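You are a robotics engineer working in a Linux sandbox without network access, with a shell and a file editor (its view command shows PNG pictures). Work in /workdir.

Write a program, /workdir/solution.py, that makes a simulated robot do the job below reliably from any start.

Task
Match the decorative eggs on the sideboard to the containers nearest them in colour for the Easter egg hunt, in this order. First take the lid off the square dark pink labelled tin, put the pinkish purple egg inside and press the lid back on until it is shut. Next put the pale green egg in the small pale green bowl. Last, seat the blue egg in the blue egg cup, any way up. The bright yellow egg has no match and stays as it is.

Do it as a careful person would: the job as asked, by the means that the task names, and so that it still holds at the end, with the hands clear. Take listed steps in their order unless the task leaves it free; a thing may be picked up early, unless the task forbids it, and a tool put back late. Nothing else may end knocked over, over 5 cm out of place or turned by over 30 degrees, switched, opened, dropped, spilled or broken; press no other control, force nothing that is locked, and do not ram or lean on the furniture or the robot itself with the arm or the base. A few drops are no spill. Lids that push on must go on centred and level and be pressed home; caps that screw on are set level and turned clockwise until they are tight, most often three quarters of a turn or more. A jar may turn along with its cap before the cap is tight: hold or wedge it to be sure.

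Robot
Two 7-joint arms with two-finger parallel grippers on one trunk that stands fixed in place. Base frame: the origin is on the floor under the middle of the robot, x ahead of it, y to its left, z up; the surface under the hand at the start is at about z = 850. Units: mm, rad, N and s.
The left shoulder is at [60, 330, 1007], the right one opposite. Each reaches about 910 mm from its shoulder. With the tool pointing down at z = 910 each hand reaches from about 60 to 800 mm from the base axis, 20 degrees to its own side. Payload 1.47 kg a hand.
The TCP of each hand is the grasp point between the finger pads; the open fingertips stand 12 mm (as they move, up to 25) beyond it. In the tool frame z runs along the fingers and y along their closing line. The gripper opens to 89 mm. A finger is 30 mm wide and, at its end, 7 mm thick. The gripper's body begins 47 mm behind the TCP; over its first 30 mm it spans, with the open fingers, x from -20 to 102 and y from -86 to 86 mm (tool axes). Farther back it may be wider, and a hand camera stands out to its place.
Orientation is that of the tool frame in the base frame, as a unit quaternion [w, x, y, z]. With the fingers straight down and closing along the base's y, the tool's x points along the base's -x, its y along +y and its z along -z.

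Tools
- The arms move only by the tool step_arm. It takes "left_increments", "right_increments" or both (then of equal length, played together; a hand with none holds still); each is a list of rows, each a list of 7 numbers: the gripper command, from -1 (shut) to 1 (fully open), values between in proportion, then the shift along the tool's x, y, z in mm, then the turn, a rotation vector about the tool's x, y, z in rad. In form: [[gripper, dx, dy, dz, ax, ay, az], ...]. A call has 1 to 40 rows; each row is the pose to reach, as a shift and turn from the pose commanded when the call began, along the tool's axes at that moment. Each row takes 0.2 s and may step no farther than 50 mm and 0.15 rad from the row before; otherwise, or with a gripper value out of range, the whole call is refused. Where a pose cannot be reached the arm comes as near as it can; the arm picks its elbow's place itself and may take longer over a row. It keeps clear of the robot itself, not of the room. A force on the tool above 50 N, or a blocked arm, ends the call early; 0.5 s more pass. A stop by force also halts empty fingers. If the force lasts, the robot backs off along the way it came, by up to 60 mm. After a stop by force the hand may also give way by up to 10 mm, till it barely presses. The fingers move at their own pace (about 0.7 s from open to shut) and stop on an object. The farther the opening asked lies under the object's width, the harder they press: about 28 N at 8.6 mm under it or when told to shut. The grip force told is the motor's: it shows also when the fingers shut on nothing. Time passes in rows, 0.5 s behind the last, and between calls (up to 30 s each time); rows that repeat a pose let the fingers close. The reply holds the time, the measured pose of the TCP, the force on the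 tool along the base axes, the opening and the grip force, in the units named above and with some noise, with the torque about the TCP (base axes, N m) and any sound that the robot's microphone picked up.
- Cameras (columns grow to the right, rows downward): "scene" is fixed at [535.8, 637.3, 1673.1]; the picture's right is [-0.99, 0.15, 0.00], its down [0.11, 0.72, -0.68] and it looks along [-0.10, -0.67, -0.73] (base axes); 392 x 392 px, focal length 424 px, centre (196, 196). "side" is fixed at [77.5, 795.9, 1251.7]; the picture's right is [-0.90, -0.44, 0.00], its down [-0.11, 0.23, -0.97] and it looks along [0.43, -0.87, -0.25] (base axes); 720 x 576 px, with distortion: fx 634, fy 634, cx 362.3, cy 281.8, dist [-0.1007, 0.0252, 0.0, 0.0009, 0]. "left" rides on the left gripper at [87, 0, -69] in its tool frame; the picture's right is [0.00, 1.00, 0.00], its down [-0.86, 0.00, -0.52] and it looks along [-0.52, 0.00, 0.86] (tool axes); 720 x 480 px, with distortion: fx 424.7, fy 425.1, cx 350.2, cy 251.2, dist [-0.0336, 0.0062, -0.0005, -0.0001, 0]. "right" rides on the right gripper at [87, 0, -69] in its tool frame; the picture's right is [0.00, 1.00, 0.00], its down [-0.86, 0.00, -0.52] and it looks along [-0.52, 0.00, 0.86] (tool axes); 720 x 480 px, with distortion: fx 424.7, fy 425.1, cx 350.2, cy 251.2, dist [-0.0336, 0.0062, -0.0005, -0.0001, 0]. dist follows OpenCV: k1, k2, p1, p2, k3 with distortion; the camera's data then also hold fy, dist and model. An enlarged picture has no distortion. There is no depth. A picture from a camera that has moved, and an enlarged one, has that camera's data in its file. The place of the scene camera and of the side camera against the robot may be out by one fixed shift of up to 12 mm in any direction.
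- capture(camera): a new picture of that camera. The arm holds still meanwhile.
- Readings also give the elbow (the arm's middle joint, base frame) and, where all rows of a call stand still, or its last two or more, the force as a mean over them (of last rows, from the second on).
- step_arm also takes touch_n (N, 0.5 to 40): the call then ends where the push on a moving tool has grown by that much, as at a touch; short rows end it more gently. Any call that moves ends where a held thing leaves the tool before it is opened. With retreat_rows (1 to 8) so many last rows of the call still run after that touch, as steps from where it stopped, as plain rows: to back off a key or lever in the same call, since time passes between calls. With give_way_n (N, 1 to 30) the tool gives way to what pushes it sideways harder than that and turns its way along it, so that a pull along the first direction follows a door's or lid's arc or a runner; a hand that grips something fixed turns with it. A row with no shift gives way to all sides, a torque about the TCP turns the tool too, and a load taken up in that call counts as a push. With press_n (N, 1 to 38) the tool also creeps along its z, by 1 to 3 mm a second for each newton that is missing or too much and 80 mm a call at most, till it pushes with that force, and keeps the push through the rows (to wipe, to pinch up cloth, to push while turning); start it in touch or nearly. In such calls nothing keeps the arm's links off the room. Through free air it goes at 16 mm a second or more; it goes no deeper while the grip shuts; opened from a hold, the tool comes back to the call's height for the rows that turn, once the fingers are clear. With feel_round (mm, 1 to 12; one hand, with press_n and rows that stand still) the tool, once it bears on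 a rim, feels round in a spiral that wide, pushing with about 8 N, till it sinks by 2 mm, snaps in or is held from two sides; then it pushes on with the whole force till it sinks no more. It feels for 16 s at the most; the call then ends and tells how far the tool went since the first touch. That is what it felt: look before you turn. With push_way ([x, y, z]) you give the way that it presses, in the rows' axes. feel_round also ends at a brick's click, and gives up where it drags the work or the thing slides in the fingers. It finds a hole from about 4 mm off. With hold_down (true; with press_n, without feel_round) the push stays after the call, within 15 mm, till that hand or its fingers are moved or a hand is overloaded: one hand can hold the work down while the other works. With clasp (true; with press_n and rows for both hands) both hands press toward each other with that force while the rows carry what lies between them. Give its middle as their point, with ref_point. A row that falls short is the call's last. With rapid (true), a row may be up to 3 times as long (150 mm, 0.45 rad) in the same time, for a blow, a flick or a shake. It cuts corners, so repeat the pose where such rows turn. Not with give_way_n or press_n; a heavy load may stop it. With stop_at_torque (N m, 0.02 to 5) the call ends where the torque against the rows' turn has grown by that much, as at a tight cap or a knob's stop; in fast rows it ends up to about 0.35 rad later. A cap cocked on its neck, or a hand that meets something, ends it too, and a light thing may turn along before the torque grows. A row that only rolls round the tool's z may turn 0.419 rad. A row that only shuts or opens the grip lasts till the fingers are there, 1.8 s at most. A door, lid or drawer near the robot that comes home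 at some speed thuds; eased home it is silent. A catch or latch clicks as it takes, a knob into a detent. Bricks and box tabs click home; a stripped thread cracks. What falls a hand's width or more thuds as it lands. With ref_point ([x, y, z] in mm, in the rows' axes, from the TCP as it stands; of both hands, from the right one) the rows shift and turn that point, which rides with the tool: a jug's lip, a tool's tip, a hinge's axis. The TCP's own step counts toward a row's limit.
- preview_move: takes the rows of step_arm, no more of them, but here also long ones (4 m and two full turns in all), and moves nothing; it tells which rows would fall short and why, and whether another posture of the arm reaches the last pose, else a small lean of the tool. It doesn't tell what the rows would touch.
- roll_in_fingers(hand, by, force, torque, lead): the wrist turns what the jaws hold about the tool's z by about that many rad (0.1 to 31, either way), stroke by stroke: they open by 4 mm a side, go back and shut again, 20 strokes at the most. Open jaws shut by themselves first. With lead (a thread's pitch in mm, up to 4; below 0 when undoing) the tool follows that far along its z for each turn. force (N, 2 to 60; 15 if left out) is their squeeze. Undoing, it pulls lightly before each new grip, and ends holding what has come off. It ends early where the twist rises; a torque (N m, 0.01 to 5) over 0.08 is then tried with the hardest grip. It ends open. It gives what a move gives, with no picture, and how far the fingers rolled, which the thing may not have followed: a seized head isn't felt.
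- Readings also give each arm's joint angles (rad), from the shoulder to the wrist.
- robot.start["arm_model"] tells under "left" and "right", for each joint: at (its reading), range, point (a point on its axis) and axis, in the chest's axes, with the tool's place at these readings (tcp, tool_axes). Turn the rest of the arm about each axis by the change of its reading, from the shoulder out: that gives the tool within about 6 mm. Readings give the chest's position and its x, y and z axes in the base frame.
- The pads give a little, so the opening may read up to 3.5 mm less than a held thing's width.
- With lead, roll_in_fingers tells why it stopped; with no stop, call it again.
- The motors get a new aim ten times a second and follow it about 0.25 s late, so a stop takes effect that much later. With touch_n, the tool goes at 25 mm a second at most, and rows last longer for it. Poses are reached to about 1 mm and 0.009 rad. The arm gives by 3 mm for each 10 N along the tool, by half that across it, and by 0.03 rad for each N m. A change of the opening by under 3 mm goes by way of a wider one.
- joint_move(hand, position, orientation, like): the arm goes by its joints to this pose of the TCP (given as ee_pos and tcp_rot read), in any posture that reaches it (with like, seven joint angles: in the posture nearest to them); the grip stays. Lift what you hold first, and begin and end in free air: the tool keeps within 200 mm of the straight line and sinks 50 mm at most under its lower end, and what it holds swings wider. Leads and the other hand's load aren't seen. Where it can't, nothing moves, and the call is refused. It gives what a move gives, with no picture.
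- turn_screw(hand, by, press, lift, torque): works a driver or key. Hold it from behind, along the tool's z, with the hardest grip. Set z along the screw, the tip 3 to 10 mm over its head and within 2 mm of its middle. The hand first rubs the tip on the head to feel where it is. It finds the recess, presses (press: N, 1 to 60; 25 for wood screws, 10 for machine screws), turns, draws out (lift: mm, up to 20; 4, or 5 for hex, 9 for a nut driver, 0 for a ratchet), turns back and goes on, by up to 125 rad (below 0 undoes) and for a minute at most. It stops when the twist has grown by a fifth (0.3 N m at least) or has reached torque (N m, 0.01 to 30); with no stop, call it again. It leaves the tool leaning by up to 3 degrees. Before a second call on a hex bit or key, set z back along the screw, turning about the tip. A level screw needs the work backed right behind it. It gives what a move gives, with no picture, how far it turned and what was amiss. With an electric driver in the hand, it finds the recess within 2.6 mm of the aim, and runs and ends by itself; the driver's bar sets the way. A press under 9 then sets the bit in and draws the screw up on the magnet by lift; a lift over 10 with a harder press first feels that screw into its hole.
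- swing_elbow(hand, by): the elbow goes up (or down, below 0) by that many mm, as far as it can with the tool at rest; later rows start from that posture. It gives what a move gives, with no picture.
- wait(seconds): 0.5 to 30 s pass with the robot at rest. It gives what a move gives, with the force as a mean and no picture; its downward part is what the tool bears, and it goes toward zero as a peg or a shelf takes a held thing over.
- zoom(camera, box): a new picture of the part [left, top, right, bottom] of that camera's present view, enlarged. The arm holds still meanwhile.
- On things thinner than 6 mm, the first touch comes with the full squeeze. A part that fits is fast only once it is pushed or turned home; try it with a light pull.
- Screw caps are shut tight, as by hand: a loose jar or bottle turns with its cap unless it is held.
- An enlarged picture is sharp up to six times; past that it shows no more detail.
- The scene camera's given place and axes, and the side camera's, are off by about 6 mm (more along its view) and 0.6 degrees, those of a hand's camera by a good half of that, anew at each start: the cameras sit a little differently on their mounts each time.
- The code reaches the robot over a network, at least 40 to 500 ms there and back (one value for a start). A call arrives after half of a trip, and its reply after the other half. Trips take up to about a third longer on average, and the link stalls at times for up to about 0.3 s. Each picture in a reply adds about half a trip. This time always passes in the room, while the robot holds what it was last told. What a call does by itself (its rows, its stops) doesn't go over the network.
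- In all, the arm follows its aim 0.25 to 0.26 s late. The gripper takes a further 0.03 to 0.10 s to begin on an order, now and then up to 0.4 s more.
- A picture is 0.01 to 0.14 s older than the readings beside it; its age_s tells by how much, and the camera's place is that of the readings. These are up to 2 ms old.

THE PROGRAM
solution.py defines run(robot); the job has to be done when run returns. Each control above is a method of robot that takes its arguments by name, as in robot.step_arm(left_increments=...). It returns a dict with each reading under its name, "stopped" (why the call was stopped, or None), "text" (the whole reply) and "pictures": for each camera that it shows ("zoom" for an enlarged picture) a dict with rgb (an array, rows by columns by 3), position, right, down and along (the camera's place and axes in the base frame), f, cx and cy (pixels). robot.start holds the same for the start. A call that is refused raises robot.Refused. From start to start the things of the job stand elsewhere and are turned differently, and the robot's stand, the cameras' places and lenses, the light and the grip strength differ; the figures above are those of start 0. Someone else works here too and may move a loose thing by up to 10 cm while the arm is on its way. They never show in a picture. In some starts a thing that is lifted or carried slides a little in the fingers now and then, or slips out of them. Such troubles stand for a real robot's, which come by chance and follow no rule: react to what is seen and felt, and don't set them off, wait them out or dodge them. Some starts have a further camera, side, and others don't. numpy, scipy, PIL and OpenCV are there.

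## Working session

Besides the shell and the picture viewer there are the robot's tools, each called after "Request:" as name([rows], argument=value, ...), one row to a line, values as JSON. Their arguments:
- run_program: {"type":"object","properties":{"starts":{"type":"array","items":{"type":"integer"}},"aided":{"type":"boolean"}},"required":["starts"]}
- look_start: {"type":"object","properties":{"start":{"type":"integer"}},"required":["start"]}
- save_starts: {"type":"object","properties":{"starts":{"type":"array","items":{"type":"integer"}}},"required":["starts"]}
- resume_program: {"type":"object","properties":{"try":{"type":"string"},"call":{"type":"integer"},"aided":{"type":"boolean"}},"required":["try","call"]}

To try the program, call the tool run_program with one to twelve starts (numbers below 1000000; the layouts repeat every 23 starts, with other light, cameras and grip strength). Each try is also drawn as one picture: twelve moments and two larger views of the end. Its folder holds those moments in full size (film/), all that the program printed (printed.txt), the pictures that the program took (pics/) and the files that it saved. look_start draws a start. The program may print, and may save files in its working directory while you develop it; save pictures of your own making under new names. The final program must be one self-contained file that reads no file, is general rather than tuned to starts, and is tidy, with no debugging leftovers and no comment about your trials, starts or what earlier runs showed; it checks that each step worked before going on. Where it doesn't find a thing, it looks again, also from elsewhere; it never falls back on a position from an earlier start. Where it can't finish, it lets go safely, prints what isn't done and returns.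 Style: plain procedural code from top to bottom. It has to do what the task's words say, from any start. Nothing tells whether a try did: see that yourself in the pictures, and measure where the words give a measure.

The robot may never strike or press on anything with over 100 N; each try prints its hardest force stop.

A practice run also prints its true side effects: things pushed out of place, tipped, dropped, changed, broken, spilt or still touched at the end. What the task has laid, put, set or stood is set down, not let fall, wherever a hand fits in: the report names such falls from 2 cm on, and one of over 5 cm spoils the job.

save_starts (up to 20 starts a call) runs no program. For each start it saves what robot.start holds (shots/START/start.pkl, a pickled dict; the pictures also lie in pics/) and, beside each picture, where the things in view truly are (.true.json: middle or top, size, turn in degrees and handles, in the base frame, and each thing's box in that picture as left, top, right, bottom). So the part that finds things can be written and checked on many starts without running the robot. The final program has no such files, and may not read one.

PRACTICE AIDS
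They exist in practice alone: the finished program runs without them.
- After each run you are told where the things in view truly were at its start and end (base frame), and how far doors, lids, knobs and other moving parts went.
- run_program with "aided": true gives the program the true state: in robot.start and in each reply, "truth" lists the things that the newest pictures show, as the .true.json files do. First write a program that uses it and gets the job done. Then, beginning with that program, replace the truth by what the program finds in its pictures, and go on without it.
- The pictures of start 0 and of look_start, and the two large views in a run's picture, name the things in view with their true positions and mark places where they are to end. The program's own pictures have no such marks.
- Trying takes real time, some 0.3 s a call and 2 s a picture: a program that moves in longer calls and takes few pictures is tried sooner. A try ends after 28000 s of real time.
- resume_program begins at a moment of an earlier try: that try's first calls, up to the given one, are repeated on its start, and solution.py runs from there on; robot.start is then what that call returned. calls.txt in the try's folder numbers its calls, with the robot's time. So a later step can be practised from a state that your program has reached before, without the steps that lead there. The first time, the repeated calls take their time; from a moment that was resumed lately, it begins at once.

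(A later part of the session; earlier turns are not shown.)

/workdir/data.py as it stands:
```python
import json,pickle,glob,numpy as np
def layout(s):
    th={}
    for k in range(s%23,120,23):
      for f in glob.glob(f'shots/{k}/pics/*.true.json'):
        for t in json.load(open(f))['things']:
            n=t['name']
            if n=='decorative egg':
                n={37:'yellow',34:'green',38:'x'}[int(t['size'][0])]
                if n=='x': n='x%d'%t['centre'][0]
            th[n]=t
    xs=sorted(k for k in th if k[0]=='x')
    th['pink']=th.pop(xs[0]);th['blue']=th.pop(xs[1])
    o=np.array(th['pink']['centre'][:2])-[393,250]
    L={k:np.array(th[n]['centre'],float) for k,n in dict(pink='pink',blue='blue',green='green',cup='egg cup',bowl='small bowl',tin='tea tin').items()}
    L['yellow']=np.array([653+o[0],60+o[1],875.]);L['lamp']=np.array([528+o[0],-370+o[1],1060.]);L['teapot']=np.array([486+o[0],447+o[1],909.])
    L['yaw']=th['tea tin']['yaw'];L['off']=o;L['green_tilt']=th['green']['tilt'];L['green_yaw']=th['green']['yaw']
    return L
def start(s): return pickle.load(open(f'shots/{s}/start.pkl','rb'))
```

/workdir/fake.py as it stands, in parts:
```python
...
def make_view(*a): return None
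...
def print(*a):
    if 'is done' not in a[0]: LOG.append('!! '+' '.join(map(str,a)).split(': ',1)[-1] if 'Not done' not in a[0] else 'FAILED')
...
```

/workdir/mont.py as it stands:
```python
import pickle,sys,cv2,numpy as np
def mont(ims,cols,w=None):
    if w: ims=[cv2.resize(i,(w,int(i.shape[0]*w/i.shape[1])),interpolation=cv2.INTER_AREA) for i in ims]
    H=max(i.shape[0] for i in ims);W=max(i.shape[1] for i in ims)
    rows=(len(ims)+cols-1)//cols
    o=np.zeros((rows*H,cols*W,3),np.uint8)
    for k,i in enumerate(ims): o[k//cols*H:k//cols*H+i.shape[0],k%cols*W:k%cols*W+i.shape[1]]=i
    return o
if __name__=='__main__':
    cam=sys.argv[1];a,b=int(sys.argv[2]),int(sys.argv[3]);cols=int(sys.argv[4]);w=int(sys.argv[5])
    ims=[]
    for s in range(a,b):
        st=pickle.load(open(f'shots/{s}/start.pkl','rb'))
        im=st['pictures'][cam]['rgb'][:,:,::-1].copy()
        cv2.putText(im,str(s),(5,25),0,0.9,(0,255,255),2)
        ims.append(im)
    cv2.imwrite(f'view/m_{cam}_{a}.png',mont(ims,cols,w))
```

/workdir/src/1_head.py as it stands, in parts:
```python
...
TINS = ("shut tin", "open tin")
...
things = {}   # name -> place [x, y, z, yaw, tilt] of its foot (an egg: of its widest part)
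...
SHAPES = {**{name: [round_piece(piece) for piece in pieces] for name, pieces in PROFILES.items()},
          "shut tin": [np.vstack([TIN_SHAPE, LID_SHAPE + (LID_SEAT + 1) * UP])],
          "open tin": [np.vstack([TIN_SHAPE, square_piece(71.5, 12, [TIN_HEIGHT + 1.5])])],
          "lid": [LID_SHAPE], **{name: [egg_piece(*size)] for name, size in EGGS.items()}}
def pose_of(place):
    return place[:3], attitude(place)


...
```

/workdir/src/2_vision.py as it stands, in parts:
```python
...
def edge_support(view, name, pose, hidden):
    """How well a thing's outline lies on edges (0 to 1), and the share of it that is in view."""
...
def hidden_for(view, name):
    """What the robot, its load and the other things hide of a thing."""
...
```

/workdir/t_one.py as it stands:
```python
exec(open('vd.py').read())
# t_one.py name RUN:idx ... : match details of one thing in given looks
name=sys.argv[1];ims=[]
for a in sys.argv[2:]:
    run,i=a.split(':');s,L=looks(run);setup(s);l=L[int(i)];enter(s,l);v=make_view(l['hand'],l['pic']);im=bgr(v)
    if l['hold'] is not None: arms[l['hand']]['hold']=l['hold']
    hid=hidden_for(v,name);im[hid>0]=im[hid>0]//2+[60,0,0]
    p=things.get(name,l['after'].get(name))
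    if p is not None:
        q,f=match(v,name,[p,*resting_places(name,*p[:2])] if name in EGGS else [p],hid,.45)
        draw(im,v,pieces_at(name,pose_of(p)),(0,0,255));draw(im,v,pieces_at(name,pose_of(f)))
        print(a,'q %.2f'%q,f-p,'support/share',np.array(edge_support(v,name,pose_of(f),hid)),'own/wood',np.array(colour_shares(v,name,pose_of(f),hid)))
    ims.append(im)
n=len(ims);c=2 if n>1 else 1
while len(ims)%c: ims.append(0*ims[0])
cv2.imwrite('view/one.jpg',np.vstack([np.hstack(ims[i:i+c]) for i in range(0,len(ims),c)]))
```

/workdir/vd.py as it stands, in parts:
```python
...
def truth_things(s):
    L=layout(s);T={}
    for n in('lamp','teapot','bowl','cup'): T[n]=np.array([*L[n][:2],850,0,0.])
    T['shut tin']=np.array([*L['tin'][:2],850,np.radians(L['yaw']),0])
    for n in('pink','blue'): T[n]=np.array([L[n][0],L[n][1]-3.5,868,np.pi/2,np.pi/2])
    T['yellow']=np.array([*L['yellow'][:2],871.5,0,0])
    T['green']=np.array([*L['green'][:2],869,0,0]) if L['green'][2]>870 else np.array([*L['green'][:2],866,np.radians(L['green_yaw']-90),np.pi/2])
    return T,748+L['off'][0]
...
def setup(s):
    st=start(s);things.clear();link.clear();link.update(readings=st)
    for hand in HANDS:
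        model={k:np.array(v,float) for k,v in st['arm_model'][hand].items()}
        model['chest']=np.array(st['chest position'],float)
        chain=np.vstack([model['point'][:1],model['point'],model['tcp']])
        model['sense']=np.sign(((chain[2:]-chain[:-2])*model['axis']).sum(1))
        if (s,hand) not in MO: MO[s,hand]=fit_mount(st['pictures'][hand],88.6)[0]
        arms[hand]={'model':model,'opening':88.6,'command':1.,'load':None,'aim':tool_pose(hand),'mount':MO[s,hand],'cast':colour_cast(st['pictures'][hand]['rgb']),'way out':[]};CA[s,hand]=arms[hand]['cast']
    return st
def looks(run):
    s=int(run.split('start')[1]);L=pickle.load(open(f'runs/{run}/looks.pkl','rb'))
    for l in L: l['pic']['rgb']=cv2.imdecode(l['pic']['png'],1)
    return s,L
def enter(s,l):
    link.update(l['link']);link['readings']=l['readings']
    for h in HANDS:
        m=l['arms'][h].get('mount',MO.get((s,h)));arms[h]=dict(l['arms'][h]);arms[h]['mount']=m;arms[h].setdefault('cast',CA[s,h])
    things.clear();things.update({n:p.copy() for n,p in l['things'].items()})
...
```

Request:
run_program(starts=[8,11,13,14,15,16,17,18,19,20,21,22], aided=true)

```text
start 8: the program ran to its end; ended at 282 s after 151 calls; force stops 0; side effects: none; picture: runs/021_start8/film.png
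truly, at the start (base frame, mm): tea tin middle [461.0, -202.0, 906.0], turned -143.0 degrees; decorative egg middle [443.0, 200.0, 868.0], turned 180.0 degrees; decorative egg middle [640.0, -67.0, 872.0], turned -36.0 degrees; small bowl middle [646.0, 139.0, 873.0], turned 49.0 degrees; decorative egg middle [513.0, 100.0, 868.0], turned 180.0 degrees; egg cup middle [397.0, 118.0, 881.0], turned 30.0 degrees; lid middle [461.0, -202.0, 957.0], turned -143.0 degrees; teapot lid middle [536.0, 397.0, 979.0], turned -120.0 degrees; table lamp switch middle [494.0, -420.0, 942.0], slid to -0.0 (shut 0.0, open 2.0)
truly, at the end (base frame, mm): tea tin middle [460.0, -202.0, 906.0], turned -143.0 degrees; decorative egg middle [467.0, -199.0, 872.0], turned 168.0 degrees; decorative egg middle [625.0, 123.0, 874.0], turned -45.0 degrees; small bowl middle [646.0, 139.0, 873.0], turned 49.0 degrees; decorative egg middle [398.0, 119.0, 905.0], turned -18.0 degrees; egg cup middle [397.0, 118.0, 881.0], turned 30.0 degrees; lid middle [460.0, -202.0, 957.0], turned 127.0 degrees
truly, parts that move: table lamp switch slides from 0 (shut) to 2 (open) mm: -0 at the start, -0 to -0 on the way, -0 at the end; top right sideboard drawer slides from 0 (shut) to 338 (open) mm: 0 at the start, 0 to 0 on the way, 0 at the end; top left sideboard drawer slides from 0 (shut) to 338 (open) mm: 0 at the start, 0 to 0 on the way, 0 at the end; kettle lid turns from 0 (shut) to 82 (open) degrees: -0 at the start, -0 to -0 on the way, -0 at the end
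[281] The job is done.
[281] cpu 46 calls 151 taps 1

start 11: the program ran to its end; ended at 501 s after 246 calls; force stops 0; side effects: none; picture: runs/021_start11/film.png
truly, at the start (base frame, mm): tea tin middle [479.0, -124.0, 906.0], turned -163.0 degrees; decorative egg middle [443.0, 250.0, 868.0], turned 180.0 degrees; decorative egg middle [629.0, -172.0, 872.0], turned -145.0 degrees; small bowl middle [691.0, 191.0, 873.0], turned -59.0 degrees; decorative egg middle [513.0, 150.0, 868.0], turned 180.0 degrees; egg cup middle [608.0, 2.0, 881.0], turned 81.0 degrees; lid middle [479.0, -124.0, 957.0], turned -163.0 degrees; teapot lid middle [536.0, 447.0, 979.0], turned -120.0 degrees
truly, at the end (base frame, mm): tea tin middle [482.0, -124.0, 906.0], turned -162.0 degrees; decorative egg middle [470.0, -118.0, 872.0], turned 174.0 degrees; decorative egg middle [717.0, 188.0, 873.0], turned -97.0 degrees; small bowl middle [691.0, 191.0, 873.0], turned -59.0 degrees; decorative egg middle [609.0, 3.0, 906.0], turned 147.0 degrees; egg cup middle [608.0, 2.0, 881.0], turned 81.0 degrees; lid middle [482.0, -124.0, 957.0], turned 108.0 degrees; table lamp switch middle [494.0, -370.0, 942.0], slid to -0.0 (shut 0.0, open 2.0)
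truly, parts that move: table lamp switch slides from 0 (shut) to 2 (open) mm: -0 at the start, -0 to -0 on the way, -0 at the end; top right sideboard drawer slides from 0 (shut) to 338 (open) mm: 0 at the start, 0 to 0 on the way, 0 at the end; top left sideboard drawer slides from 0 (shut) to 338 (open) mm: 0 at the start, 0 to 0 on the way, 0 at the end
[148] slid lid hold [-0.2 -0.3 19. ] d [-1.2  0.   2.6] [ 0.  12.1  0. ]
[281] Trouble: the lid does not go over the rim.
[499] The job is done.
[499] cpu 56 calls 246 taps 34

start 13: the program ran to its end; ended at 274 s after 152 calls; force stops 0; side effects: none; picture: runs/021_start13/film.png
truly, at the start (base frame, mm): tea tin middle [340.0, -199.0, 906.0], turned -93.0 degrees; decorative egg middle [393.0, 200.0, 868.0], turned 180.0 degrees; decorative egg middle [485.0, -124.0, 872.0], turned -154.0 degrees; small bowl middle [641.0, 136.0, 873.0], turned 116.0 degrees; decorative egg middle [463.0, 100.0, 868.0], turned 180.0 degrees; egg cup middle [601.0, -64.0, 881.0], turned 40.0 degrees; lid middle [340.0, -199.0, 957.0], turned -93.0 degrees; table lamp switch middle [444.0, -420.0, 942.0], slid to -0.0 (shut 0.0, open 2.0); table lamp middle [528.0, -420.0, 1060.0], turned -90.0 degrees
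truly, at the end (base frame, mm): tea tin middle [342.0, -199.0, 906.0], turned -94.0 degrees; decorative egg middle [643.0, 166.0, 875.0], turned -63.0 degrees; small bowl middle [641.0, 136.0, 873.0], turned 116.0 degrees; decorative egg middle [600.0, -66.0, 906.0], turned -177.0 degrees; egg cup middle [601.0, -64.0, 881.0], turned 40.0 degrees; lid middle [342.0, -199.0, 957.0], turned -94.0 degrees; teapot lid middle [486.0, 397.0, 979.0], turned -120.0 degrees; table lamp switch middle [444.0, -420.0, 942.0], slid to -0.0 (shut 0.0, open 2.0)
truly, parts that move: table lamp switch slides from 0 (shut) to 2 (open) mm: -0 at the start, -0 to -0 on the way, -0 at the end; top right sideboard drawer slides from 0 (shut) to 338 (open) mm: 0 at the start, 0 to 0 on the way, 0 at the end; top left sideboard drawer slides from 0 (shut) to 338 (open) mm: 0 at the start, 0 to 0 on the way, 0 at the end
[260] slid blue hold [ 0.5  0.  14. ] d [-0.3 -0.7 -0.1] [ 5.1 -8.2  0.1]
[274] The job is done.
[274] cpu 45 calls 152 taps 2

start 14: the program ran to its end; ended at 325 s after 159 calls; force stops 0; side effects: none; picture: runs/021_start14/film.png
truly, at the start (base frame, mm): tea tin middle [474.0, -214.0, 906.0], turned -5.0 degrees; decorative egg middle [443.0, 150.0, 868.0], turned 180.0 degrees; decorative egg middle [620.0, -133.0, 872.0], turned 85.0 degrees; small bowl middle [643.0, 87.0, 873.0], turned 121.0 degrees; decorative egg middle [513.0, 50.0, 868.0], turned 180.0 degrees; egg cup middle [386.0, -45.0, 881.0], turned -115.0 degrees; lid middle [474.0, -214.0, 957.0], turned -5.0 degrees; teapot lid middle [536.0, 347.0, 979.0], turned -120.0 degrees
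truly, at the end (base frame, mm): tea tin middle [473.0, -212.0, 906.0], turned -4.0 degrees; decorative egg middle [473.0, -205.0, 872.0], turned -139.0 degrees; decorative egg middle [670.0, 74.0, 875.0], turned 44.0 degrees; small bowl middle [643.0, 87.0, 873.0], turned 121.0 degrees; decorative egg middle [388.0, -45.0, 906.0], turned 116.0 degrees; egg cup middle [386.0, -45.0, 881.0], turned -115.0 degrees; lid middle [473.0, -212.0, 957.0], turned 86.0 degrees; teapot lid middle [536.0, 347.0, 979.0], turned -120.0 degrees
truly, parts that move: table lamp switch slides from 0 (shut) to 2 (open) mm: -0 at the start, -0 to -0 on the way, -0 at the end; top right sideboard drawer slides from 0 (shut) to 338 (open) mm: 0 at the start, 0 to 0 on the way, 0 at the end; top left sideboard drawer slides from 0 (shut) to 338 (open) mm: 0 at the start, 0 to 0 on the way, 0 at the end
[111] moved blue 13
strayed 1.14
[323] The job is done.
[323] cpu 47 calls 159 taps 11

start 15: the program ran to its end; ended at 249 s after 143 calls; force stops 0; side effects: none; picture: runs/021_start15/film.png
truly, at the start (base frame, mm): tea tin middle [365.0, -206.0, 906.0], turned 111.0 degrees; decorative egg middle [393.0, 150.0, 868.0], turned -180.0 degrees; decorative egg middle [574.0, -71.0, 872.0], turned -161.0 degrees; small bowl middle [586.0, 66.0, 873.0], turned 179.0 degrees; decorative egg middle [463.0, 50.0, 868.0], turned -180.0 degrees; egg cup middle [341.0, -95.0, 881.0], turned -120.0 degrees; lid middle [365.0, -206.0, 957.0], turned 111.0 degrees; table lamp switch middle [444.0, -470.0, 942.0], slid to -0.0 (shut 0.0, open 2.0); teapot lid middle [486.0, 347.0, 979.0], turned -120.0 degrees; table lamp middle [528.0, -470.0, 1060.0], turned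 -90.0 degrees
truly, at the end (base frame, mm): tea tin middle [366.0, -205.0, 906.0], turned 111.0 degrees; decorative egg middle [358.0, -199.0, 872.0], turned 178.0 degrees; decorative egg middle [560.0, 60.0, 874.0], turned 170.0 degrees; small bowl middle [586.0, 66.0, 873.0], turned 179.0 degrees; decorative egg middle [340.0, -96.0, 905.0], turned 136.0 degrees; egg cup middle [341.0, -95.0, 881.0], turned -120.0 degrees; lid middle [366.0, -205.0, 957.0], turned 111.0 degrees; teapot lid middle [486.0, 347.0, 979.0], turned -120.0 degrees
truly, parts that move: table lamp switch slides from 0 (shut) to 2 (open) mm: -0 at the start, -0 to -0 on the way, -0 at the end; top right sideboard drawer slides from 0 (shut) to 338 (open) mm: 0 at the start, 0 to 0 on the way, 0 at the end; kettle switch turns from 0 (shut) to 14 (open) degrees: 0 at the start, 0 to 0 on the way, 0 at the end; top left sideboard drawer slides from 0 (shut) to 338 (open) mm: 0 at the start, 0 to 0 on the way, 0 at the end
[248] The job is done.
[248] cpu 45 calls 143 taps 3

start 16: the program ran to its end; ended at 272 s after 144 calls; force stops 0; side effects: none; picture: runs/021_start16/film.png
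truly, at the start (base frame, mm): tea tin middle [406.0, -268.0, 906.0], turned 7.0 degrees; decorative egg middle [393.0, 150.0, 868.0], turned -180.0 degrees; decorative egg middle [571.0, -66.0, 872.0], turned -172.0 degrees; small bowl middle [646.0, 82.0, 873.0], turned -87.0 degrees; decorative egg middle [463.0, 50.0, 868.0], turned -180.0 degrees; egg cup middle [352.0, 60.0, 881.0], turned -30.0 degrees; lid middle [406.0, -268.0, 957.0], turned 7.0 degrees; teapot lid middle [486.0, 347.0, 979.0], turned -120.0 degrees; teapot middle [488.0, 350.0, 909.0], turned -120.0 degrees; table lamp switch middle [444.0, -470.0, 942.0], slid to -0.0 (shut 0.0, open 2.0); table lamp middle [528.0, -470.0, 1060.0], turned -90.0 degrees
truly, at the end (base frame, mm): tea tin middle [406.0, -267.0, 906.0], turned 7.0 degrees; decorative egg middle [400.0, -254.0, 872.0], turned 130.0 degrees; decorative egg middle [653.0, 109.0, 874.0], turned 166.0 degrees; small bowl middle [646.0, 82.0, 873.0], turned -87.0 degrees; decorative egg middle [351.0, 59.0, 906.0], turned 125.0 degrees; egg cup middle [352.0, 60.0, 881.0], turned -30.0 degrees; lid middle [406.0, -267.0, 957.0], turned -84.0 degrees; teapot lid middle [486.0, 347.0, 979.0], turned -120.0 degrees
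truly, parts that move: table lamp switch slides from 0 (shut) to 2 (open) mm: -0 at the start, -0 to -0 on the way, -0 at the end; top right sideboard drawer slides from 0 (shut) to 338 (open) mm: 0 at the start, 0 to 0 on the way, 0 at the end; top left sideboard drawer slides from 0 (shut) to 338 (open) mm: 0 at the start, 0 to 0 on the way, 0 at the end
[238] moved teapot 39
[270] moved teapot 38
[270] The job is done.
[270] cpu 44 calls 144 taps 1

start 17: the program ran to its end; ended at 325 s after 153 calls; force stops 0; side effects: none; picture: runs/021_start17/film.png
truly, at the start (base frame, mm): tea tin middle [324.0, -200.0, 906.0], turned -125.0 degrees; decorative egg middle [343.0, 200.0, 868.0], turned 180.0 degrees; decorative egg middle [576.0, -78.0, 872.0], turned -112.0 degrees; small bowl middle [630.0, 123.0, 873.0], turned -80.0 degrees; decorative egg middle [413.0, 100.0, 868.0], turned 180.0 degrees; egg cup middle [272.0, 12.0, 881.0], turned -94.0 degrees; lid middle [324.0, -200.0, 957.0], turned -125.0 degrees; teapot lid middle [436.0, 397.0, 979.0], turned -120.0 degrees; table lamp switch middle [394.0, -420.0, 942.0], slid to -0.0 (shut 0.0, open 2.0); table lamp middle [478.0, -420.0, 1060.0], turned -90.0 degrees; teapot middle [438.0, 400.0, 909.0], turned -120.0 degrees; decorative egg middle [603.0, 10.0, 875.0], turned 180.0 degrees
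truly, at the end (base frame, mm): tea tin middle [324.0, -199.0, 906.0], turned -124.0 degrees; decorative egg middle [326.0, -190.0, 872.0], turned -170.0 degrees; decorative egg middle [626.0, 149.0, 874.0], turned -88.0 degrees; small bowl middle [630.0, 123.0, 873.0], turned -80.0 degrees; decorative egg middle [272.0, 10.0, 906.0], turned 122.0 degrees; egg cup middle [272.0, 12.0, 881.0], turned -94.0 degrees; lid middle [324.0, -199.0, 957.0], turned -124.0 degrees; teapot lid middle [436.0, 397.0, 979.0], turned -120.0 degrees; table lamp switch middle [394.0, -420.0, 942.0], slid to -0.0 (shut 0.0, open 2.0)
truly, parts that move: table lamp switch slides from 0 (shut) to 2 (open) mm: -0 at the start, -0 to -0 on the way, -0 at the end; top right sideboard drawer slides from 0 (shut) to 338 (open) mm: 0 at the start, 0 to 0 on the way, 0 at the end; top left sideboard drawer slides from 0 (shut) to 338 (open) mm: 0 at the start, 0 to 0 on the way, 0 at the end
[323] The job is done.
[323] cpu 43 calls 153 taps 4

start 18: the program ran to its end; ended at 324 s after 149 calls; force stops 0; side effects: none; picture: runs/021_start18/film.png
truly, at the start (base frame, mm): tea tin middle [416.0, -147.0, 906.0], turned -110.0 degrees; decorative egg middle [393.0, 200.0, 868.0], turned 180.0 degrees; decorative egg middle [547.0, -213.0, 872.0], turned 101.0 degrees; small bowl middle [596.0, 120.0, 873.0], turned 177.0 degrees; decorative egg middle [463.0, 100.0, 868.0], turned 180.0 degrees; egg cup middle [545.0, -10.0, 881.0], turned -72.0 degrees; lid middle [416.0, -147.0, 957.0], turned -110.0 degrees; teapot lid middle [486.0, 397.0, 979.0], turned -120.0 degrees; table lamp switch middle [444.0, -420.0, 942.0], slid to -0.0 (shut 0.0,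 open 2.0); table lamp middle [528.0, -420.0, 1060.0], turned -90.0 degrees
truly, at the end (base frame, mm): tea tin middle [415.0, -148.0, 906.0], turned -110.0 degrees; decorative egg middle [418.0, -140.0, 872.0], turned -151.0 degrees; decorative egg middle [605.0, 96.0, 873.0], turned -152.0 degrees; small bowl middle [596.0, 120.0, 873.0], turned 177.0 degrees; decorative egg middle [545.0, -11.0, 905.0], turned 153.0 degrees; egg cup middle [545.0, -10.0, 881.0], turned -72.0 degrees; lid middle [415.0, -148.0, 957.0], turned -109.0 degrees; teapot lid middle [486.0, 397.0, 979.0], turned -120.0 degrees; table lamp switch middle [444.0, -420.0, 942.0], slid to -0.0 (shut 0.0, open 2.0)
truly, parts that move: table lamp switch slides from 0 (shut) to 2 (open) mm: -0 at the start, -0 to -0 on the way, -0 at the end; top right sideboard drawer slides from 0 (shut) to 338 (open) mm: 0 at the start, 0 to 0 on the way, 0 at the end; top left sideboard drawer slides from 0 (shut) to 338 (open) mm: 0 at the start, 0 to 0 on the way, 0 at the end
[323] The job is done.
[323] cpu 45 calls 149 taps 1

start 19: the program ran to its end; ended at 267 s after 150 calls; force stops 0; side effects: none; picture: runs/021_start19/film.png
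truly, at the start (base frame, mm): tea tin middle [407.0, -115.0, 906.0], turned 69.0 degrees; decorative egg middle [343.0, 200.0, 868.0], turned -180.0 degrees; decorative egg middle [567.0, -221.0, 872.0], turned 42.0 degrees; small bowl middle [543.0, 170.0, 873.0], turned -180.0 degrees; decorative egg middle [413.0, 100.0, 868.0], turned -180.0 degrees; egg cup middle [293.0, -8.0, 881.0], turned -161.0 degrees; lid middle [407.0, -115.0, 957.0], turned 69.0 degrees; teapot lid middle [436.0, 397.0, 979.0], turned -120.0 degrees; table lamp switch middle [394.0, -420.0, 942.0], slid to -0.0 (shut 0.0, open 2.0); teapot middle [438.0, 400.0, 909.0], turned -120.0 degrees; table lamp middle [478.0, -420.0, 1060.0], turned -90.0 degrees
truly, at the end (base frame, mm): tea tin middle [407.0, -115.0, 906.0], turned 69.0 degrees; decorative egg middle [420.0, -118.0, 872.0], turned 114.0 degrees; decorative egg middle [550.0, 147.0, 873.0], turned 20.0 degrees; small bowl middle [543.0, 170.0, 873.0], turned -180.0 degrees; decorative egg middle [292.0, -9.0, 906.0], turned 118.0 degrees; egg cup middle [293.0, -8.0, 881.0], turned -161.0 degrees; lid middle [407.0, -115.0, 957.0], turned 69.0 degrees; teapot lid middle [436.0, 397.0, 979.0], turned -120.0 degrees; table lamp switch middle [394.0, -420.0, 942.0], slid to -0.0 (shut 0.0, open 2.0)
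truly, parts that move: table lamp switch slides from 0 (shut) to 2 (open) mm: -0 at the start, -0 to -0 on the way, -0 at the end; top right sideboard drawer slides from 0 (shut) to 338 (open) mm: 0 at the start, 0 to 0 on the way, 0 at the end; top left sideboard drawer slides from 0 (shut) to 338 (open) mm: 0 at the start, 0 to 0 on the way, 0 at the end
[100] moved yellow 17
[267] The job is done.
[267] cpu 44 calls 150 taps 1

start 20: the program ran to its end; ended at 298 s after 143 calls; force stops 0; side effects: none; picture: runs/021_start20/film.png
truly, at the start (base frame, mm): tea tin middle [372.0, -190.0, 906.0], turned 28.0 degrees; decorative egg middle [393.0, 200.0, 868.0], turned -180.0 degrees; decorative egg middle [582.0, -16.0, 872.0], turned 107.0 degrees; small bowl middle [610.0, 157.0, 873.0], turned -98.0 degrees; decorative egg middle [463.0, 100.0, 868.0], turned -180.0 degrees; egg cup middle [327.0, 86.0, 881.0], turned -27.0 degrees; lid middle [372.0, -190.0, 957.0], turned 28.0 degrees; teapot lid middle [486.0, 397.0, 979.0], turned -120.0 degrees; table lamp switch middle [444.0, -420.0, 942.0], slid to -0.0 (shut 0.0, open 2.0); teapot middle [488.0, 400.0, 909.0], turned -120.0 degrees; table lamp middle [528.0, -420.0, 1060.0], turned -90.0 degrees; decorative egg middle [653.0, 10.0, 875.0], turned -180.0 degrees
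truly, at the end (base frame, mm): tea tin middle [372.0, -188.0, 906.0], turned 28.0 degrees; decorative egg middle [358.0, -185.0, 872.0], turned -162.0 degrees; decorative egg middle [623.0, 181.0, 874.0], turned 145.0 degrees; small bowl middle [610.0, 157.0, 873.0], turned -98.0 degrees; decorative egg middle [326.0, 85.0, 906.0], turned 117.0 degrees; egg cup middle [327.0, 86.0, 881.0], turned -27.0 degrees; lid middle [372.0, -188.0, 957.0], turned 28.0 degrees; teapot lid middle [486.0, 397.0, 979.0], turned -120.0 degrees; table lamp switch middle [444.0, -420.0, 942.0], slid to -0.0 (shut 0.0, open 2.0)
truly, parts that move: table lamp switch slides from 0 (shut) to 2 (open) mm: -0 at the start, -0 to -0 on the way, -0 at the end; top right sideboard drawer slides from 0 (shut) to 338 (open) mm: 0 at the start, 0 to 0 on the way, 0 at the end; top left sideboard drawer slides from 0 (shut) to 338 (open) mm: 0 at the start, 0 to 0 on the way, 0 at the end
[227] slid green hold [-1.  -0.4 13.7] d [-1.1  0.4  0.8] [ 0.8  6.8 -0.4]
[296] The job is done.
[296] cpu 47 calls 143 taps 1

start 21: the program ran to its end; ended at 271 s after 154 calls; force stops 0; side effects: none; picture: runs/021_start21/film.png
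truly, at the start (base frame, mm): tea tin middle [381.0, -122.0, 906.0], turned -82.0 degrees; decorative egg middle [393.0, 200.0, 868.0], turned -180.0 degrees; decorative egg middle [493.0, -38.0, 872.0], turned 142.0 degrees; small bowl middle [660.0, 133.0, 873.0], turned -24.0 degrees; decorative egg middle [463.0, 100.0, 868.0], turned -180.0 degrees; egg cup middle [336.0, -243.0, 881.0], turned -138.0 degrees; lid middle [381.0, -122.0, 957.0], turned -82.0 degrees; table lamp switch middle [444.0, -420.0, 942.0], slid to -0.0 (shut 0.0, open 2.0); table lamp middle [528.0, -420.0, 1060.0], turned -90.0 degrees; teapot lid middle [486.0, 397.0, 979.0], turned -120.0 degrees
truly, at the end (base frame, mm): tea tin middle [382.0, -123.0, 906.0], turned -82.0 degrees; decorative egg middle [382.0, -118.0, 872.0], turned 157.0 degrees; decorative egg middle [659.0, 160.0, 874.0], turned 165.0 degrees; small bowl middle [660.0, 133.0, 873.0], turned -24.0 degrees; decorative egg middle [337.0, -245.0, 905.0], turned -118.0 degrees; egg cup middle [336.0, -243.0, 881.0], turned -138.0 degrees; lid middle [382.0, -123.0, 957.0], turned -82.0 degrees; teapot lid middle [486.0, 397.0, 979.0], turned -120.0 degrees; table lamp switch middle [444.0, -420.0, 942.0], slid to -0.0 (shut 0.0, open 2.0)
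truly, parts that move: table lamp switch slides from 0 (shut) to 2 (open) mm: -0 at the start, -0 to -0 on the way, -0 at the end; top right sideboard drawer slides from 0 (shut) to 338 (open) mm: 0 at the start, 0 to 0 on the way, 0 at the end; top left sideboard drawer slides from 0 (shut) to 338 (open) mm: 0 at the start, 0 to 0 on the way, 0 at the end
strayed 1.03
[207] slid green hold [-0.7 -0.4 12.1] d [-2.5 -0.7 -0.6] [-3.5 11.5 -2.7]
[270] The job is done.
[270] cpu 45 calls 154 taps 2

start 22: the program ran to its end; ended at 387 s after 227 calls; force stops 4, the hardest at 50 N; side effects: lamp was pushed out of place; lamp is still touched; tea tin/cap is still touched; picture: runs/021_start22/film.png
truly, at the start (base frame, mm): tea tin middle [477.0, -136.0, 906.0], turned 66.0 degrees; decorative egg middle [443.0, 200.0, 868.0], turned 180.0 degrees; decorative egg middle [600.0, -182.0, 872.0], turned 108.0 degrees; small bowl middle [684.0, 158.0, 873.0], turned -88.0 degrees; decorative egg middle [513.0, 100.0, 868.0], turned 180.0 degrees; egg cup middle [539.0, -25.0, 881.0], turned -9.0 degrees; lid middle [477.0, -136.0, 957.0], turned 66.0 degrees; table lamp switch middle [494.0, -420.0, 942.0], slid to -0.0 (shut 0.0, open 2.0); table lamp middle [578.0, -420.0, 1060.0], turned -90.0 degrees
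truly, at the end (base frame, mm): tea tin middle [478.0, -139.0, 906.0], turned 66.0 degrees; decorative egg middle [463.0, -142.0, 872.0], turned -164.0 degrees; decorative egg middle [600.0, -182.0, 872.0], turned 108.0 degrees; small bowl middle [684.0, 158.0, 873.0], turned -88.0 degrees; decorative egg middle [513.0, 100.0, 868.0], turned 180.0 degrees; egg cup middle [539.0, -25.0, 881.0], turned -9.0 degrees; lid middle [539.0, -197.0, 1011.0], turned 62.0 degrees; table lamp switch middle [577.0, -249.0, 971.0], slid to -0.0 (shut 0.0, open 2.0); table lamp middle [655.0, -323.0, 1067.0], turned -133.0 degrees; decorative egg middle [703.0, 10.0, 875.0], turned 180.0 degrees; table lamp cord middle [720.0, -474.0, 885.0]; top right sideboard drawer middle [505.0, -10.0, 669.0], slid to 0.0 (shut 0.0, open 338.0)
truly, parts that move: table lamp switch slides from 0 (shut) to 2 (open) mm: -0 at the start, -0 to -0 on the way, -0 at the end; top right sideboard drawer slides from 0 (shut) to 338 (open) mm: 0 at the start, 0 to 0 on the way, 0 at the end; top left sideboard drawer slides from 0 (shut) to 338 (open) mm: 0 at the start, 0 to 0 on the way, 0 at the end
[144] Trouble: the right hand was stopped on its way.
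[254] Trouble: the lid does not go over the rim.
[263] Trouble: the right hand was stopped on its way.
[263] slid lid hold [ 2.1  1.5 18.5] d [-1.  -0.   1.6] [ 0.  -6.6  0. ]
[372] Trouble: the lid does not go over the rim.
[381] Trouble: the right hand was stopped on its way.
[386] Trouble: the right hand was stopped on its way.
[386] Not done: the lid pressed back on; the green egg in the bowl; the blue egg in the egg cup.
[386] cpu 22 calls 227 taps 66
```

```bash
cd /workdir; c(){ sed -e 's/; the commanded pose now.*//' | cut -c1-250; }; awk '$1>115 && $1<165' runs/021_start22/log.txt | c; awk '$1>250 && $1<275' runs/021_start22/log.txt | c;  grep -h STRAY runs/021*/log.txt; python3 t_tap.py 021_start{8,11,13,14,15,16,17,18,19,20,21,22}
```

```text
 115.7 58 withdraw r [ 481.6 -134.3 1031.9] e [ 2.5  1.1 -0.1] F [0.4 0.4 0. ] w 42.0
 115.7 LOOK 11 r set_egg_in cup1 open1 lid1 gree0
 115.7 INSIDE pink True
 118.2 60 park r [ 356.2 -134.4 1172.5] e [-0.4 -0.1  0.3] F [-0.5 -0.2  0. ] w 42.0
 120.4 61 park r [ 230.  -229.6 1270. ] e [-0.   0.4 -0. ] F [-0.4  0.4  0. ] w 42.0
 120.4 LOOK 12 l overview bowl0 teap0 cup0 open0 blue0 gree2 yell1
 120.4 LOOK 13 r overview bowl1 lamp1 cup1 open1 lid3 blue0 gree2
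 126.8 64 set_fingers r [ 230.1 -229.6 1269.8] e [ 0.1  0.4 -0.2] F [ 0.2 -0.1  0.1] w 88.4
 128.4 65 approach r [ 367.  -192.6 1115. ] e [ 0.4 -0.4 -0. ] F [-0.9 -0.8  0.1] w 88.6
 130.0 66 approach r [ 422.5 -253.6  931.5] e [-0.1 -0.5 -0.2] F [ 0.8 -1.2  0.7] w 88.6
 130.0 LOOK 14 r approach LOST lamp lid1
 132.6 68 grip_lid r [ 423.6 -253.2  895.3] e [-0.4  0.6  0.6] F [ 1.2  0.3 -0.4] w 88.6
 134.7 69 close_on_lid r [ 423.2 -255.3  866.8] e [-0.8 -1.5  0.1] F [ 0.4 -0.7  0.1] w 88.6
 136.2 70 set_fingers r [ 423.2 -255.3  867. ] e [-0.8 -1.5  0.3] F [ 0.2  0.  -0.1] w 81.6
 137.6 71 withdraw r [ 423.9 -255.   894.2] e [-0.1 -1.2 -0.5] F [ 0.1  0.2 -0.9] w 81.6
 139.2 72 withdraw r [ 422.8 -253.5  931.7] e [ 0.2 -0.4 -0. ] F [-0.2  0.2  0.4] w 81.6
 139.2 LOOK 15 r take_up hold [ 3.3  1.5 17. ] d [2.3 0.  0. ] [ 0. -0. -0.]
 141.5 74 approach r [ 435.2 -321.6  934.7] e [-0.4 -0.2 -0.5] F [-0.1  0.5 -0.4] w 81.6
 143.5 75 approach r [ 518.9 -156.4 1063.8] e [ 0.9 -1.7  3.7] F [ 0.2 -0.5 -0.7] w 81.6 stopped (right hand): the force on the tool passed its limit at 50 N (the readings are from after the stop); the commanded pose is now the measured one
 143.5 PRINT Trouble: the right hand was stopped on its way.
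 143.5 LOOK 16 l overview bowl1 teap0 cup1 open1 blue0 gree2 yell0
 143.5 LOOK 17 r overview cup1 open0 yell1 hold [ 3.1  1.5 17. ] d [-0.2 -0.  -0. ] [ 0. -0. -0.]
 149.9 79 approach r [ 516.4 -153.8 1064.6] e [-0.5  0.2  4.5] F [ 0.4 -0.4 -0.7] w 81.6
 149.9 LOOK 18 r approach cup0 open1 yell0 hold [ 3.1  1.5 17. ] d [-0. -0. -0.] [ 0. -0.  0.]
 154.3 81 set_lid_on r [ 481.5 -139.9  986.6] e [ 0.8 -1.3  0.6] F [-0.1  0.3  0.2] w 81.6
 155.9 82 set_lid_on r [ 480.9 -138.6  983.6] e [ 0.2  0.  13.6] F [ 0.9 -0.7  0.6] w 81.6 stopped in row 4 (right hand): touch
 157.3 83 set_lid_on r [ 479.4 -138.7  986.3] e [-0.  -0.6  0.3] F [-0.4 -0.2 -0.6] w 81.6
 159.0 84 set_lid_on r [ 479.6 -138.6  983.6] e [ 0.2 -0.5 13.6] F [ 0.5 -0.4 -0.5] w 81.6 stopped in row 5 (right hand): touch
 160.4 85 set_lid_on r [ 481.6 -139.2  985.6] e [-0.4 -0.  -0.4] F [0.5 0.5 0.3] w 81.6
 162.0 86 set_lid_on r [ 481.5 -138.2  983.7] e [-0.5  1.  13.7] F [ 0.2 -0.2  0.6] w 81.6 stopped in row 4 (right hand): touch
 163.4 87 set_lid_on r [ 480.2 -137.1  984.6] e [-1.   0.3 -1.4] F [ 0.2 -0.4 -0.2] w 81.6
 164.9 88 set_lid_on r [ 481.1 -137.5  983.5] e [-0.1 -0.1 13.5] F [-1.2 -0.2  0.2] w 81.6 stopped in row 4 (right hand): touch
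 251.3 144 set_lid_on r [ 482.8 -139.1  985.7] e [-1.  -0.6 15.7] F [-0.3 -0.6  0.7] w 81.6 stopped in row 4 (right hand): touch
 252.7 145 set_lid_on r [ 482.1 -140.8  985.8] e [-0.6  0.1 -0.2] F [-0.3  1.7 -0.3] w 81.6
 254.2 146 set_lid_on r [ 483.  -140.4  985.5] e [ 0.3  0.5 15.5] F [ 0.2 -1.2  1.1] w 81.6 stopped in row 4 (right hand): touch
 254.2 PRINT Trouble: the lid does not go over the rim.
 255.6 147 withdraw r [ 480.  -138.2  993.9] e [-0.7  0.4 -1.1] F [ 0.6 -0.1  0.3] w 81.6
 257.5 148 withdraw r [ 517.3 -153.3 1057.8] e [ 0.4  0.7 -2.3] F [ 0.  -0.4 -0.2] w 81.6
 263.0 150 lay_down r [ 529.6 -198.6 1008.5] e [ 14.6 107.5  91.5] F [-7.2  3.8 -7.2] w 81.6 stopped (right hand): the force on the tool passed its limit at 50 N (the readings are from after the stop); the commanded pose is now the measured one
 263.0 PRINT Trouble: the right hand was stopped on its way.
 263.0 LOOK 19 l overview bowl0 teap0 cup0 open2 blue0 gree1 yell1
 263.0 LOOK 20 r overview open1 hold [ 2.1  1.5 18.5] d [-1.  -0.   1.6] [ 0.  -6.6  0. ]
 269.7 154 approach r [ 525.7 -157.7 1065.6] e [-0.5  3.   9.6] F [-7.1  3.5  1.8] w 81.6
 269.7 LOOK 21 r approach cup0 open2 yell1 hold [ 2.1  1.5 18.6] d [-0.  0.  0.] [-0.  0. -0.]
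 274.1 156 set_lid_on r [ 480.7 -139.   987.7] e [1.2 0.1 0.5] F [ 1.4  0.3 -0.3] w 81.6
 132.4 STRAYED [2.37, -1.0, -0.38, 1.57, -0.52, 2.47, -1.41] [1.23, -0.7, -0.26, 1.66, -0.2, 2.15, -2.22]
  73.3 STRAYED [2.26, -0.96, -0.39, 1.58, -0.5, 2.42, -1.5] [1.23, -0.69, -0.26, 1.65, -0.2, 2.15, -2.22]
021_start8 r hold [-1.07 -0.21 16.81] tap 1 [-0.06 -0.46] 0 tin err [-1.25  0.19] lid err [0.33 0.16] z 0.4 yaw 0.2 lidyaw 0.1
021_start11 r hold [-0.15 -0.25 19.04] tap None None None tin err [0.75 0.18] lid err [-2.7   0.08] z 5.0 yaw 0.6 lidyaw -0.4
021_start11 r hold [ 1.03  1.44 17.1 ] tap 1 [-0.01 -0.67] 0 tin err [1.36 1.49] lid err [0.17 2.24] z 0.5 yaw 0.2 lidyaw 0.0
021_start13 r hold [ 0.69  0.52 17.1 ] tap 2 [1.75 0.41] 0 tin err [-0.96  0.72] lid err [-0.03  0.48] z -0.3 yaw 0.4 lidyaw -0.0
021_start14 r hold [ 3.48 -0.09 21.04] tap 11 [-1.66 -1.34] 0 tin err [ 0.93 -0.71] lid err [-0.45  0.1 ] z -1.1 yaw 0.4 lidyaw -0.4
021_start15 r hold [-0.73  0.53 16.4 ] tap 3 [-0.52  0.2 ] 0 tin err [0.74 1.06] lid err [-0.21  0.77] z -0.3 yaw -0.5 lidyaw 0.4
021_start16 r hold [ 0.14 -0.6  17.8 ] tap 1 [ 0.06 -0.43] 0 tin err [-0.1  -0.78] lid err [ 0.2  -0.77] z -1.2 yaw -0.8 lidyaw -0.2
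021_start17 r hold [ 0.53  1.45 18.1 ] tap 4 [0.42 1.1 ] 0 tin err [-0.51 -0.52] lid err [0.46 1.92] z 0.2 yaw 0.3 lidyaw 0.2
021_start18 r hold [ 0.34 -0.11 17.  ] tap 1 [-0.26 -0.16] 0 tin err [ 0.66 -0.28] lid err [0.49 0.06] z -0.1 yaw 0.5 lidyaw -0.0
021_start19 l hold [-2.95 -0.33 18.58] tap 1 [ 0.09 -0.05] 0 tin err [ 0.49 -0.21] lid err [ 0.23 -0.75] z -0.8 yaw -0.5 lidyaw 0.4
021_start20 r hold [ 1.01  0.8  16.61] tap 1 [ 0.1  -0.21] 0 tin err [0.48 0.28] lid err [-0.25  0.46] z -0.7 yaw 0.7 lidyaw 0.1
021_start21 r hold [ 3.03 -0.17 18.1 ] tap 2 [ 0.89 -0.73] 0 tin err [-0.29  1.68] lid err [ 0.65 -0.46] z 0.2 yaw -0.1 lidyaw -0.0
021_start22 r hold [ 3.11  1.46 17.  ] tap None None None tin err [-0.41  0.1 ] lid err [2.81 1.74] z 3.6 yaw 0.4 lidyaw -0.7
021_start22 r hold [ 2.06  1.46 18.55] tap None None None tin err [0.06 0.88] lid err [1.74 0.63] z 14.3 yaw 0.2 lidyaw -0.7
[ 0.07 -0.21] [0.8  0.62]
```

View /workdir/runs/021_start22/film.png

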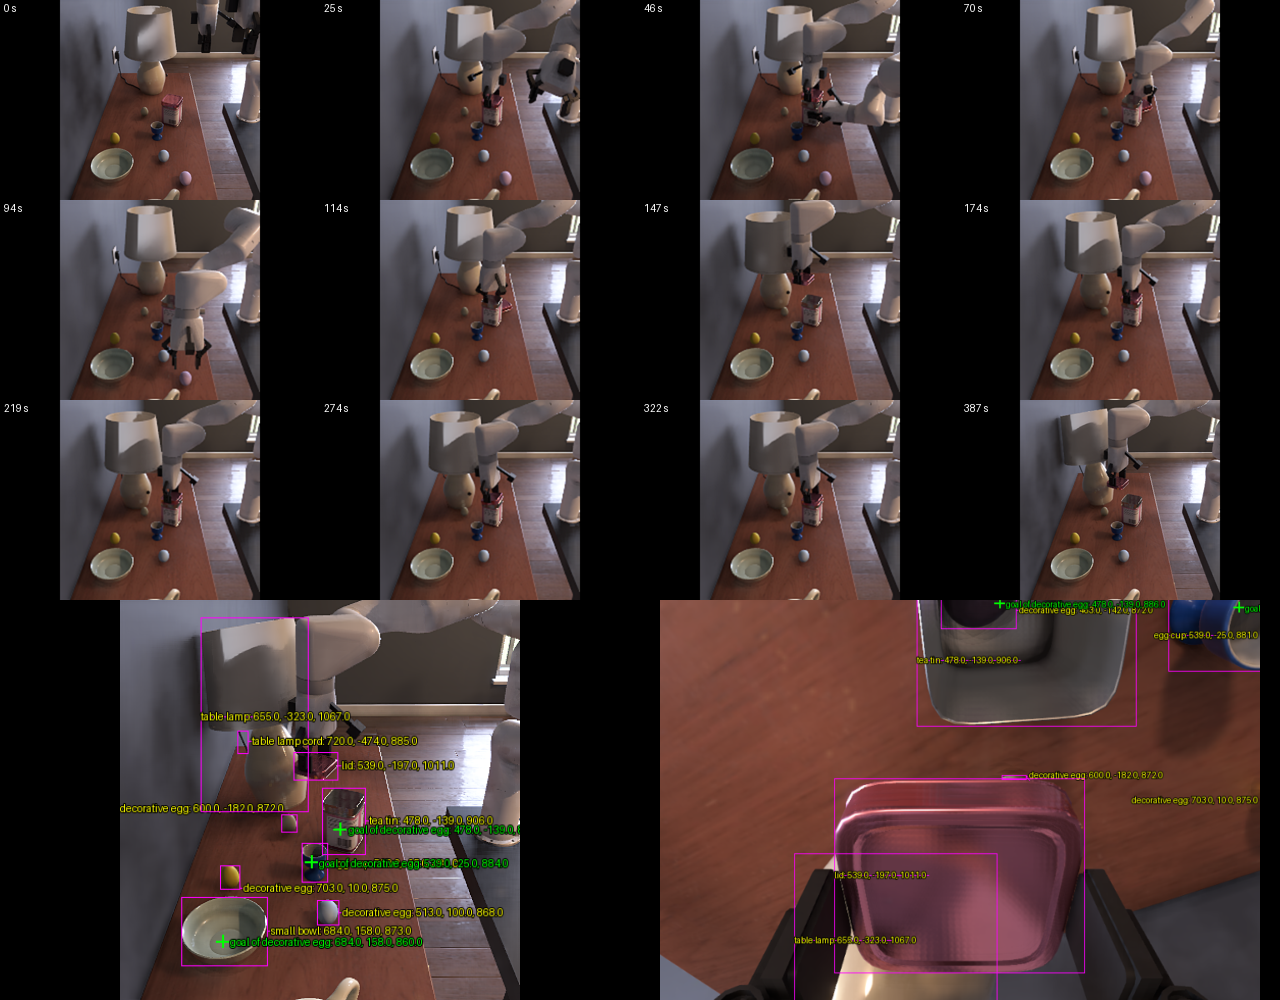

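```bash
cd /workdir && python3 t_one.py lamp 021_start22:14 021_start22:13; grep -h -o 'LOOK.*LOST [a-z]*\( tin\)\?' runs/0{17,18,20,21}_*/log.txt | sed -e 's/LOOK [0-9]* . \([a-z_]*\).*LOST/\1 LOST/' | sort | uniq -c; cat > t_err.py <<'E'
exec(open('vd.py').read())
# error of each refit against the truth, with the share in view and the distance
rows=[]
for run in sys.argv[1:]:
    s,L=looks(run);setup(s);TR=TT[s%23][0]
    for i,l in enumerate(L):
        if 'after' not in l: continue
        enter(s,l);v=make_view(l['hand'],l['pic'])
        for n in l['seen']:
            if n=='lid' or n not in l['after'] or n not in things: continue
            t=TR['shut tin' if n in TINS else n];p=l['after'][n];hid=hidden_for(v,n)
            sup,sh=edge_support(v,n,pose_of(p),hid);sup0=edge_support(v,n,pose_of(things[n]),hid)[0]
            rows.append((run,i,n,np.linalg.norm((p-t)[:2]),np.linalg.norm((things[n]-t)[:2]),sh,np.linalg.norm(v['position']-p[:3]),sup,sup0,l['why']))
pickle.dump(rows,open('/tmp/rows.pkl','wb'))
for n in SHAPES:
    R=np.array([r[3:9] for r in rows if r[2]==n])
    if len(R):
        print(n,len(R),' '.join(f"sh{a}-{b}: n{k.sum()} "+(f"{np.median(R[k,0]):.1f}/{np.percentile(R[k,0],95):.0f}/{R[k,0].max():.0f} |" if k.any() else '|') for a,b in((0,.5),(.5,.7),(.7,.9),(.9,9)) for k in [(R[:,2]>=a)&(R[:,2]<b)]))
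for r in sorted(rows,key=lambda r:-r[3])[:22]: print(r[0],r[1],r[2],np.array(r[3:9]),r[9])
E
python3 t_err.py 021_start{8,11,13,14,15,16,17,18,19,20,21} 018_start{7,3,5,9,10}
```

```text
021_start22:14 q 0.00 [10.55  4.67  0.    0.    0.  ] support/share [0.67 0.14] own/wood [0.   0.97]
021_start22:13 q 0.87 [-0.98  0.11  0.    0.    0.  ] support/share [0.86 0.58] own/wood [1.   0.01]
      1 approach LOST blue
      1 approach LOST cup
      1 approach LOST lamp
      2 approach LOST open tin
      1 overview LOST open tin
      3 set_egg_in LOST lamp
      1 set_egg_in LOST shut tin
      1 take_up LOST lamp
bowl 275 sh0-0.5: n58 3.3/6/6 | sh0.5-0.7: n48 3.2/5/8 | sh0.7-0.9: n38 3.1/5/7 | sh0.9-9: n131 3.0/8/8 |
lamp 145 sh0-0.5: n25 3.4/10/1139 | sh0.5-0.7: n45 2.4/5/11 | sh0.7-0.9: n18 2.1/6/7 | sh0.9-9: n57 2.6/3/4 |
teapot 124 sh0-0.5: n6 2.1/3/3 | sh0.5-0.7: n42 3.7/11/12 | sh0.7-0.9: n38 3.4/6/9 | sh0.9-9: n38 4.5/6/41 |
cup 274 sh0-0.5: n23 0.9/2/3 | sh0.5-0.7: n29 1.3/3/4 | sh0.7-0.9: n53 1.4/4/6 | sh0.9-9: n169 1.4/4/7 |
shut tin 151 sh0-0.5: n6 3.9/7/7 | sh0.5-0.7: n19 4.5/8/9 | sh0.7-0.9: n15 1.8/10/10 | sh0.9-9: n111 1.9/4/6 |
open tin 133 sh0-0.5: n1 7.5/7/7 | sh0.5-0.7: n11 3.9/8/9 | sh0.7-0.9: n20 1.6/3/10 | sh0.9-9: n101 1.5/3/4 |
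pink 81 sh0-0.5: n1 2.8/3/3 | sh0.5-0.7: n8 3.2/5/5 | sh0.7-0.9: n5 4.1/4/4 | sh0.9-9: n67 2.1/4/7 |
blue 250 sh0-0.5: n23 3.4/11/11 | sh0.5-0.7: n21 1.7/3/4 | sh0.7-0.9: n19 2.2/5/5 | sh0.9-9: n187 2.4/5/7 |
green 176 sh0-0.5: n15 3.1/9/15 | sh0.5-0.7: n13 2.9/5/6 | sh0.7-0.9: n20 2.0/8/12 | sh0.9-9: n128 1.6/4/8 |
yellow 161 sh0-0.5: n37 3.8/10/16 | sh0.5-0.7: n25 1.7/6/6 | sh0.7-0.9: n27 2.5/4/4 | sh0.9-9: n72 2.6/6/11 |
018_start7 30 lamp [1138.82 1138.83    0.4   762.21    0.69    0.68] overview
021_start16 27 teapot [ 40.71   3.08   1.   501.38   0.51   0.47] approach
021_start19 9 yellow [ 15.77   7.2    0.46 409.8    0.95   0.53] approach
018_start10 15 green [ 14.75   3.55   0.49 325.42   0.83   0.98] take_up
021_start14 27 teapot [ 11.58   1.66   0.68 438.47   0.63   0.54] approach
018_start10 5 green [ 11.58   3.97   0.78 802.9    0.95   0.41] overview
021_start14 7 blue [ 11.44   3.88   0.45 180.99   0.63   0.54] approach
021_start8 27 teapot [ 11.13   1.     0.67 451.74   0.6    0.53] approach
021_start20 5 yellow [ 11.12   3.91   1.   736.84   0.95   0.76] overview
018_start10 20 lamp [ 11.01   2.1    0.56 348.31   0.72   0.66] approach
018_start10 7 blue [ 10.8    3.27   0.46 179.64   0.62   0.36] approach
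021_start11 33 teapot [ 10.71   3.48   0.66 452.45   0.65   0.57] approach
018_start10 8 blue [ 10.53  10.8    0.46 179.89   0.62   0.62] take_up
021_start21 27 teapot [ 10.36   2.17   1.   451.89   0.51   0.49] approach
018_start10 0 shut tin [ 10.33   2.35   0.75 660.19   0.87   0.76] overview
021_start17 13 yellow [ 10.31   4.14   0.4  703.06   0.97   0.79] overview
021_start14 14 lamp [ 10.26   5.23   0.48 352.47   0.69   0.51] approach
021_start21 14 lamp [ 10.23   0.45   0.41 375.59   0.69   0.58] approach
018_start10 12 open tin [  9.98   0.6    0.81 661.89   0.85   0.77] overview
018_start9 27 teapot [  9.9    3.2    0.67 457.44   0.58   0.64] approach
021_start13 27 teapot [  9.54   4.96   0.65 457.56   0.59   0.56] approach
021_start21 13 yellow [  9.46   9.32   0.45 744.69   0.93   0.94] overview
```

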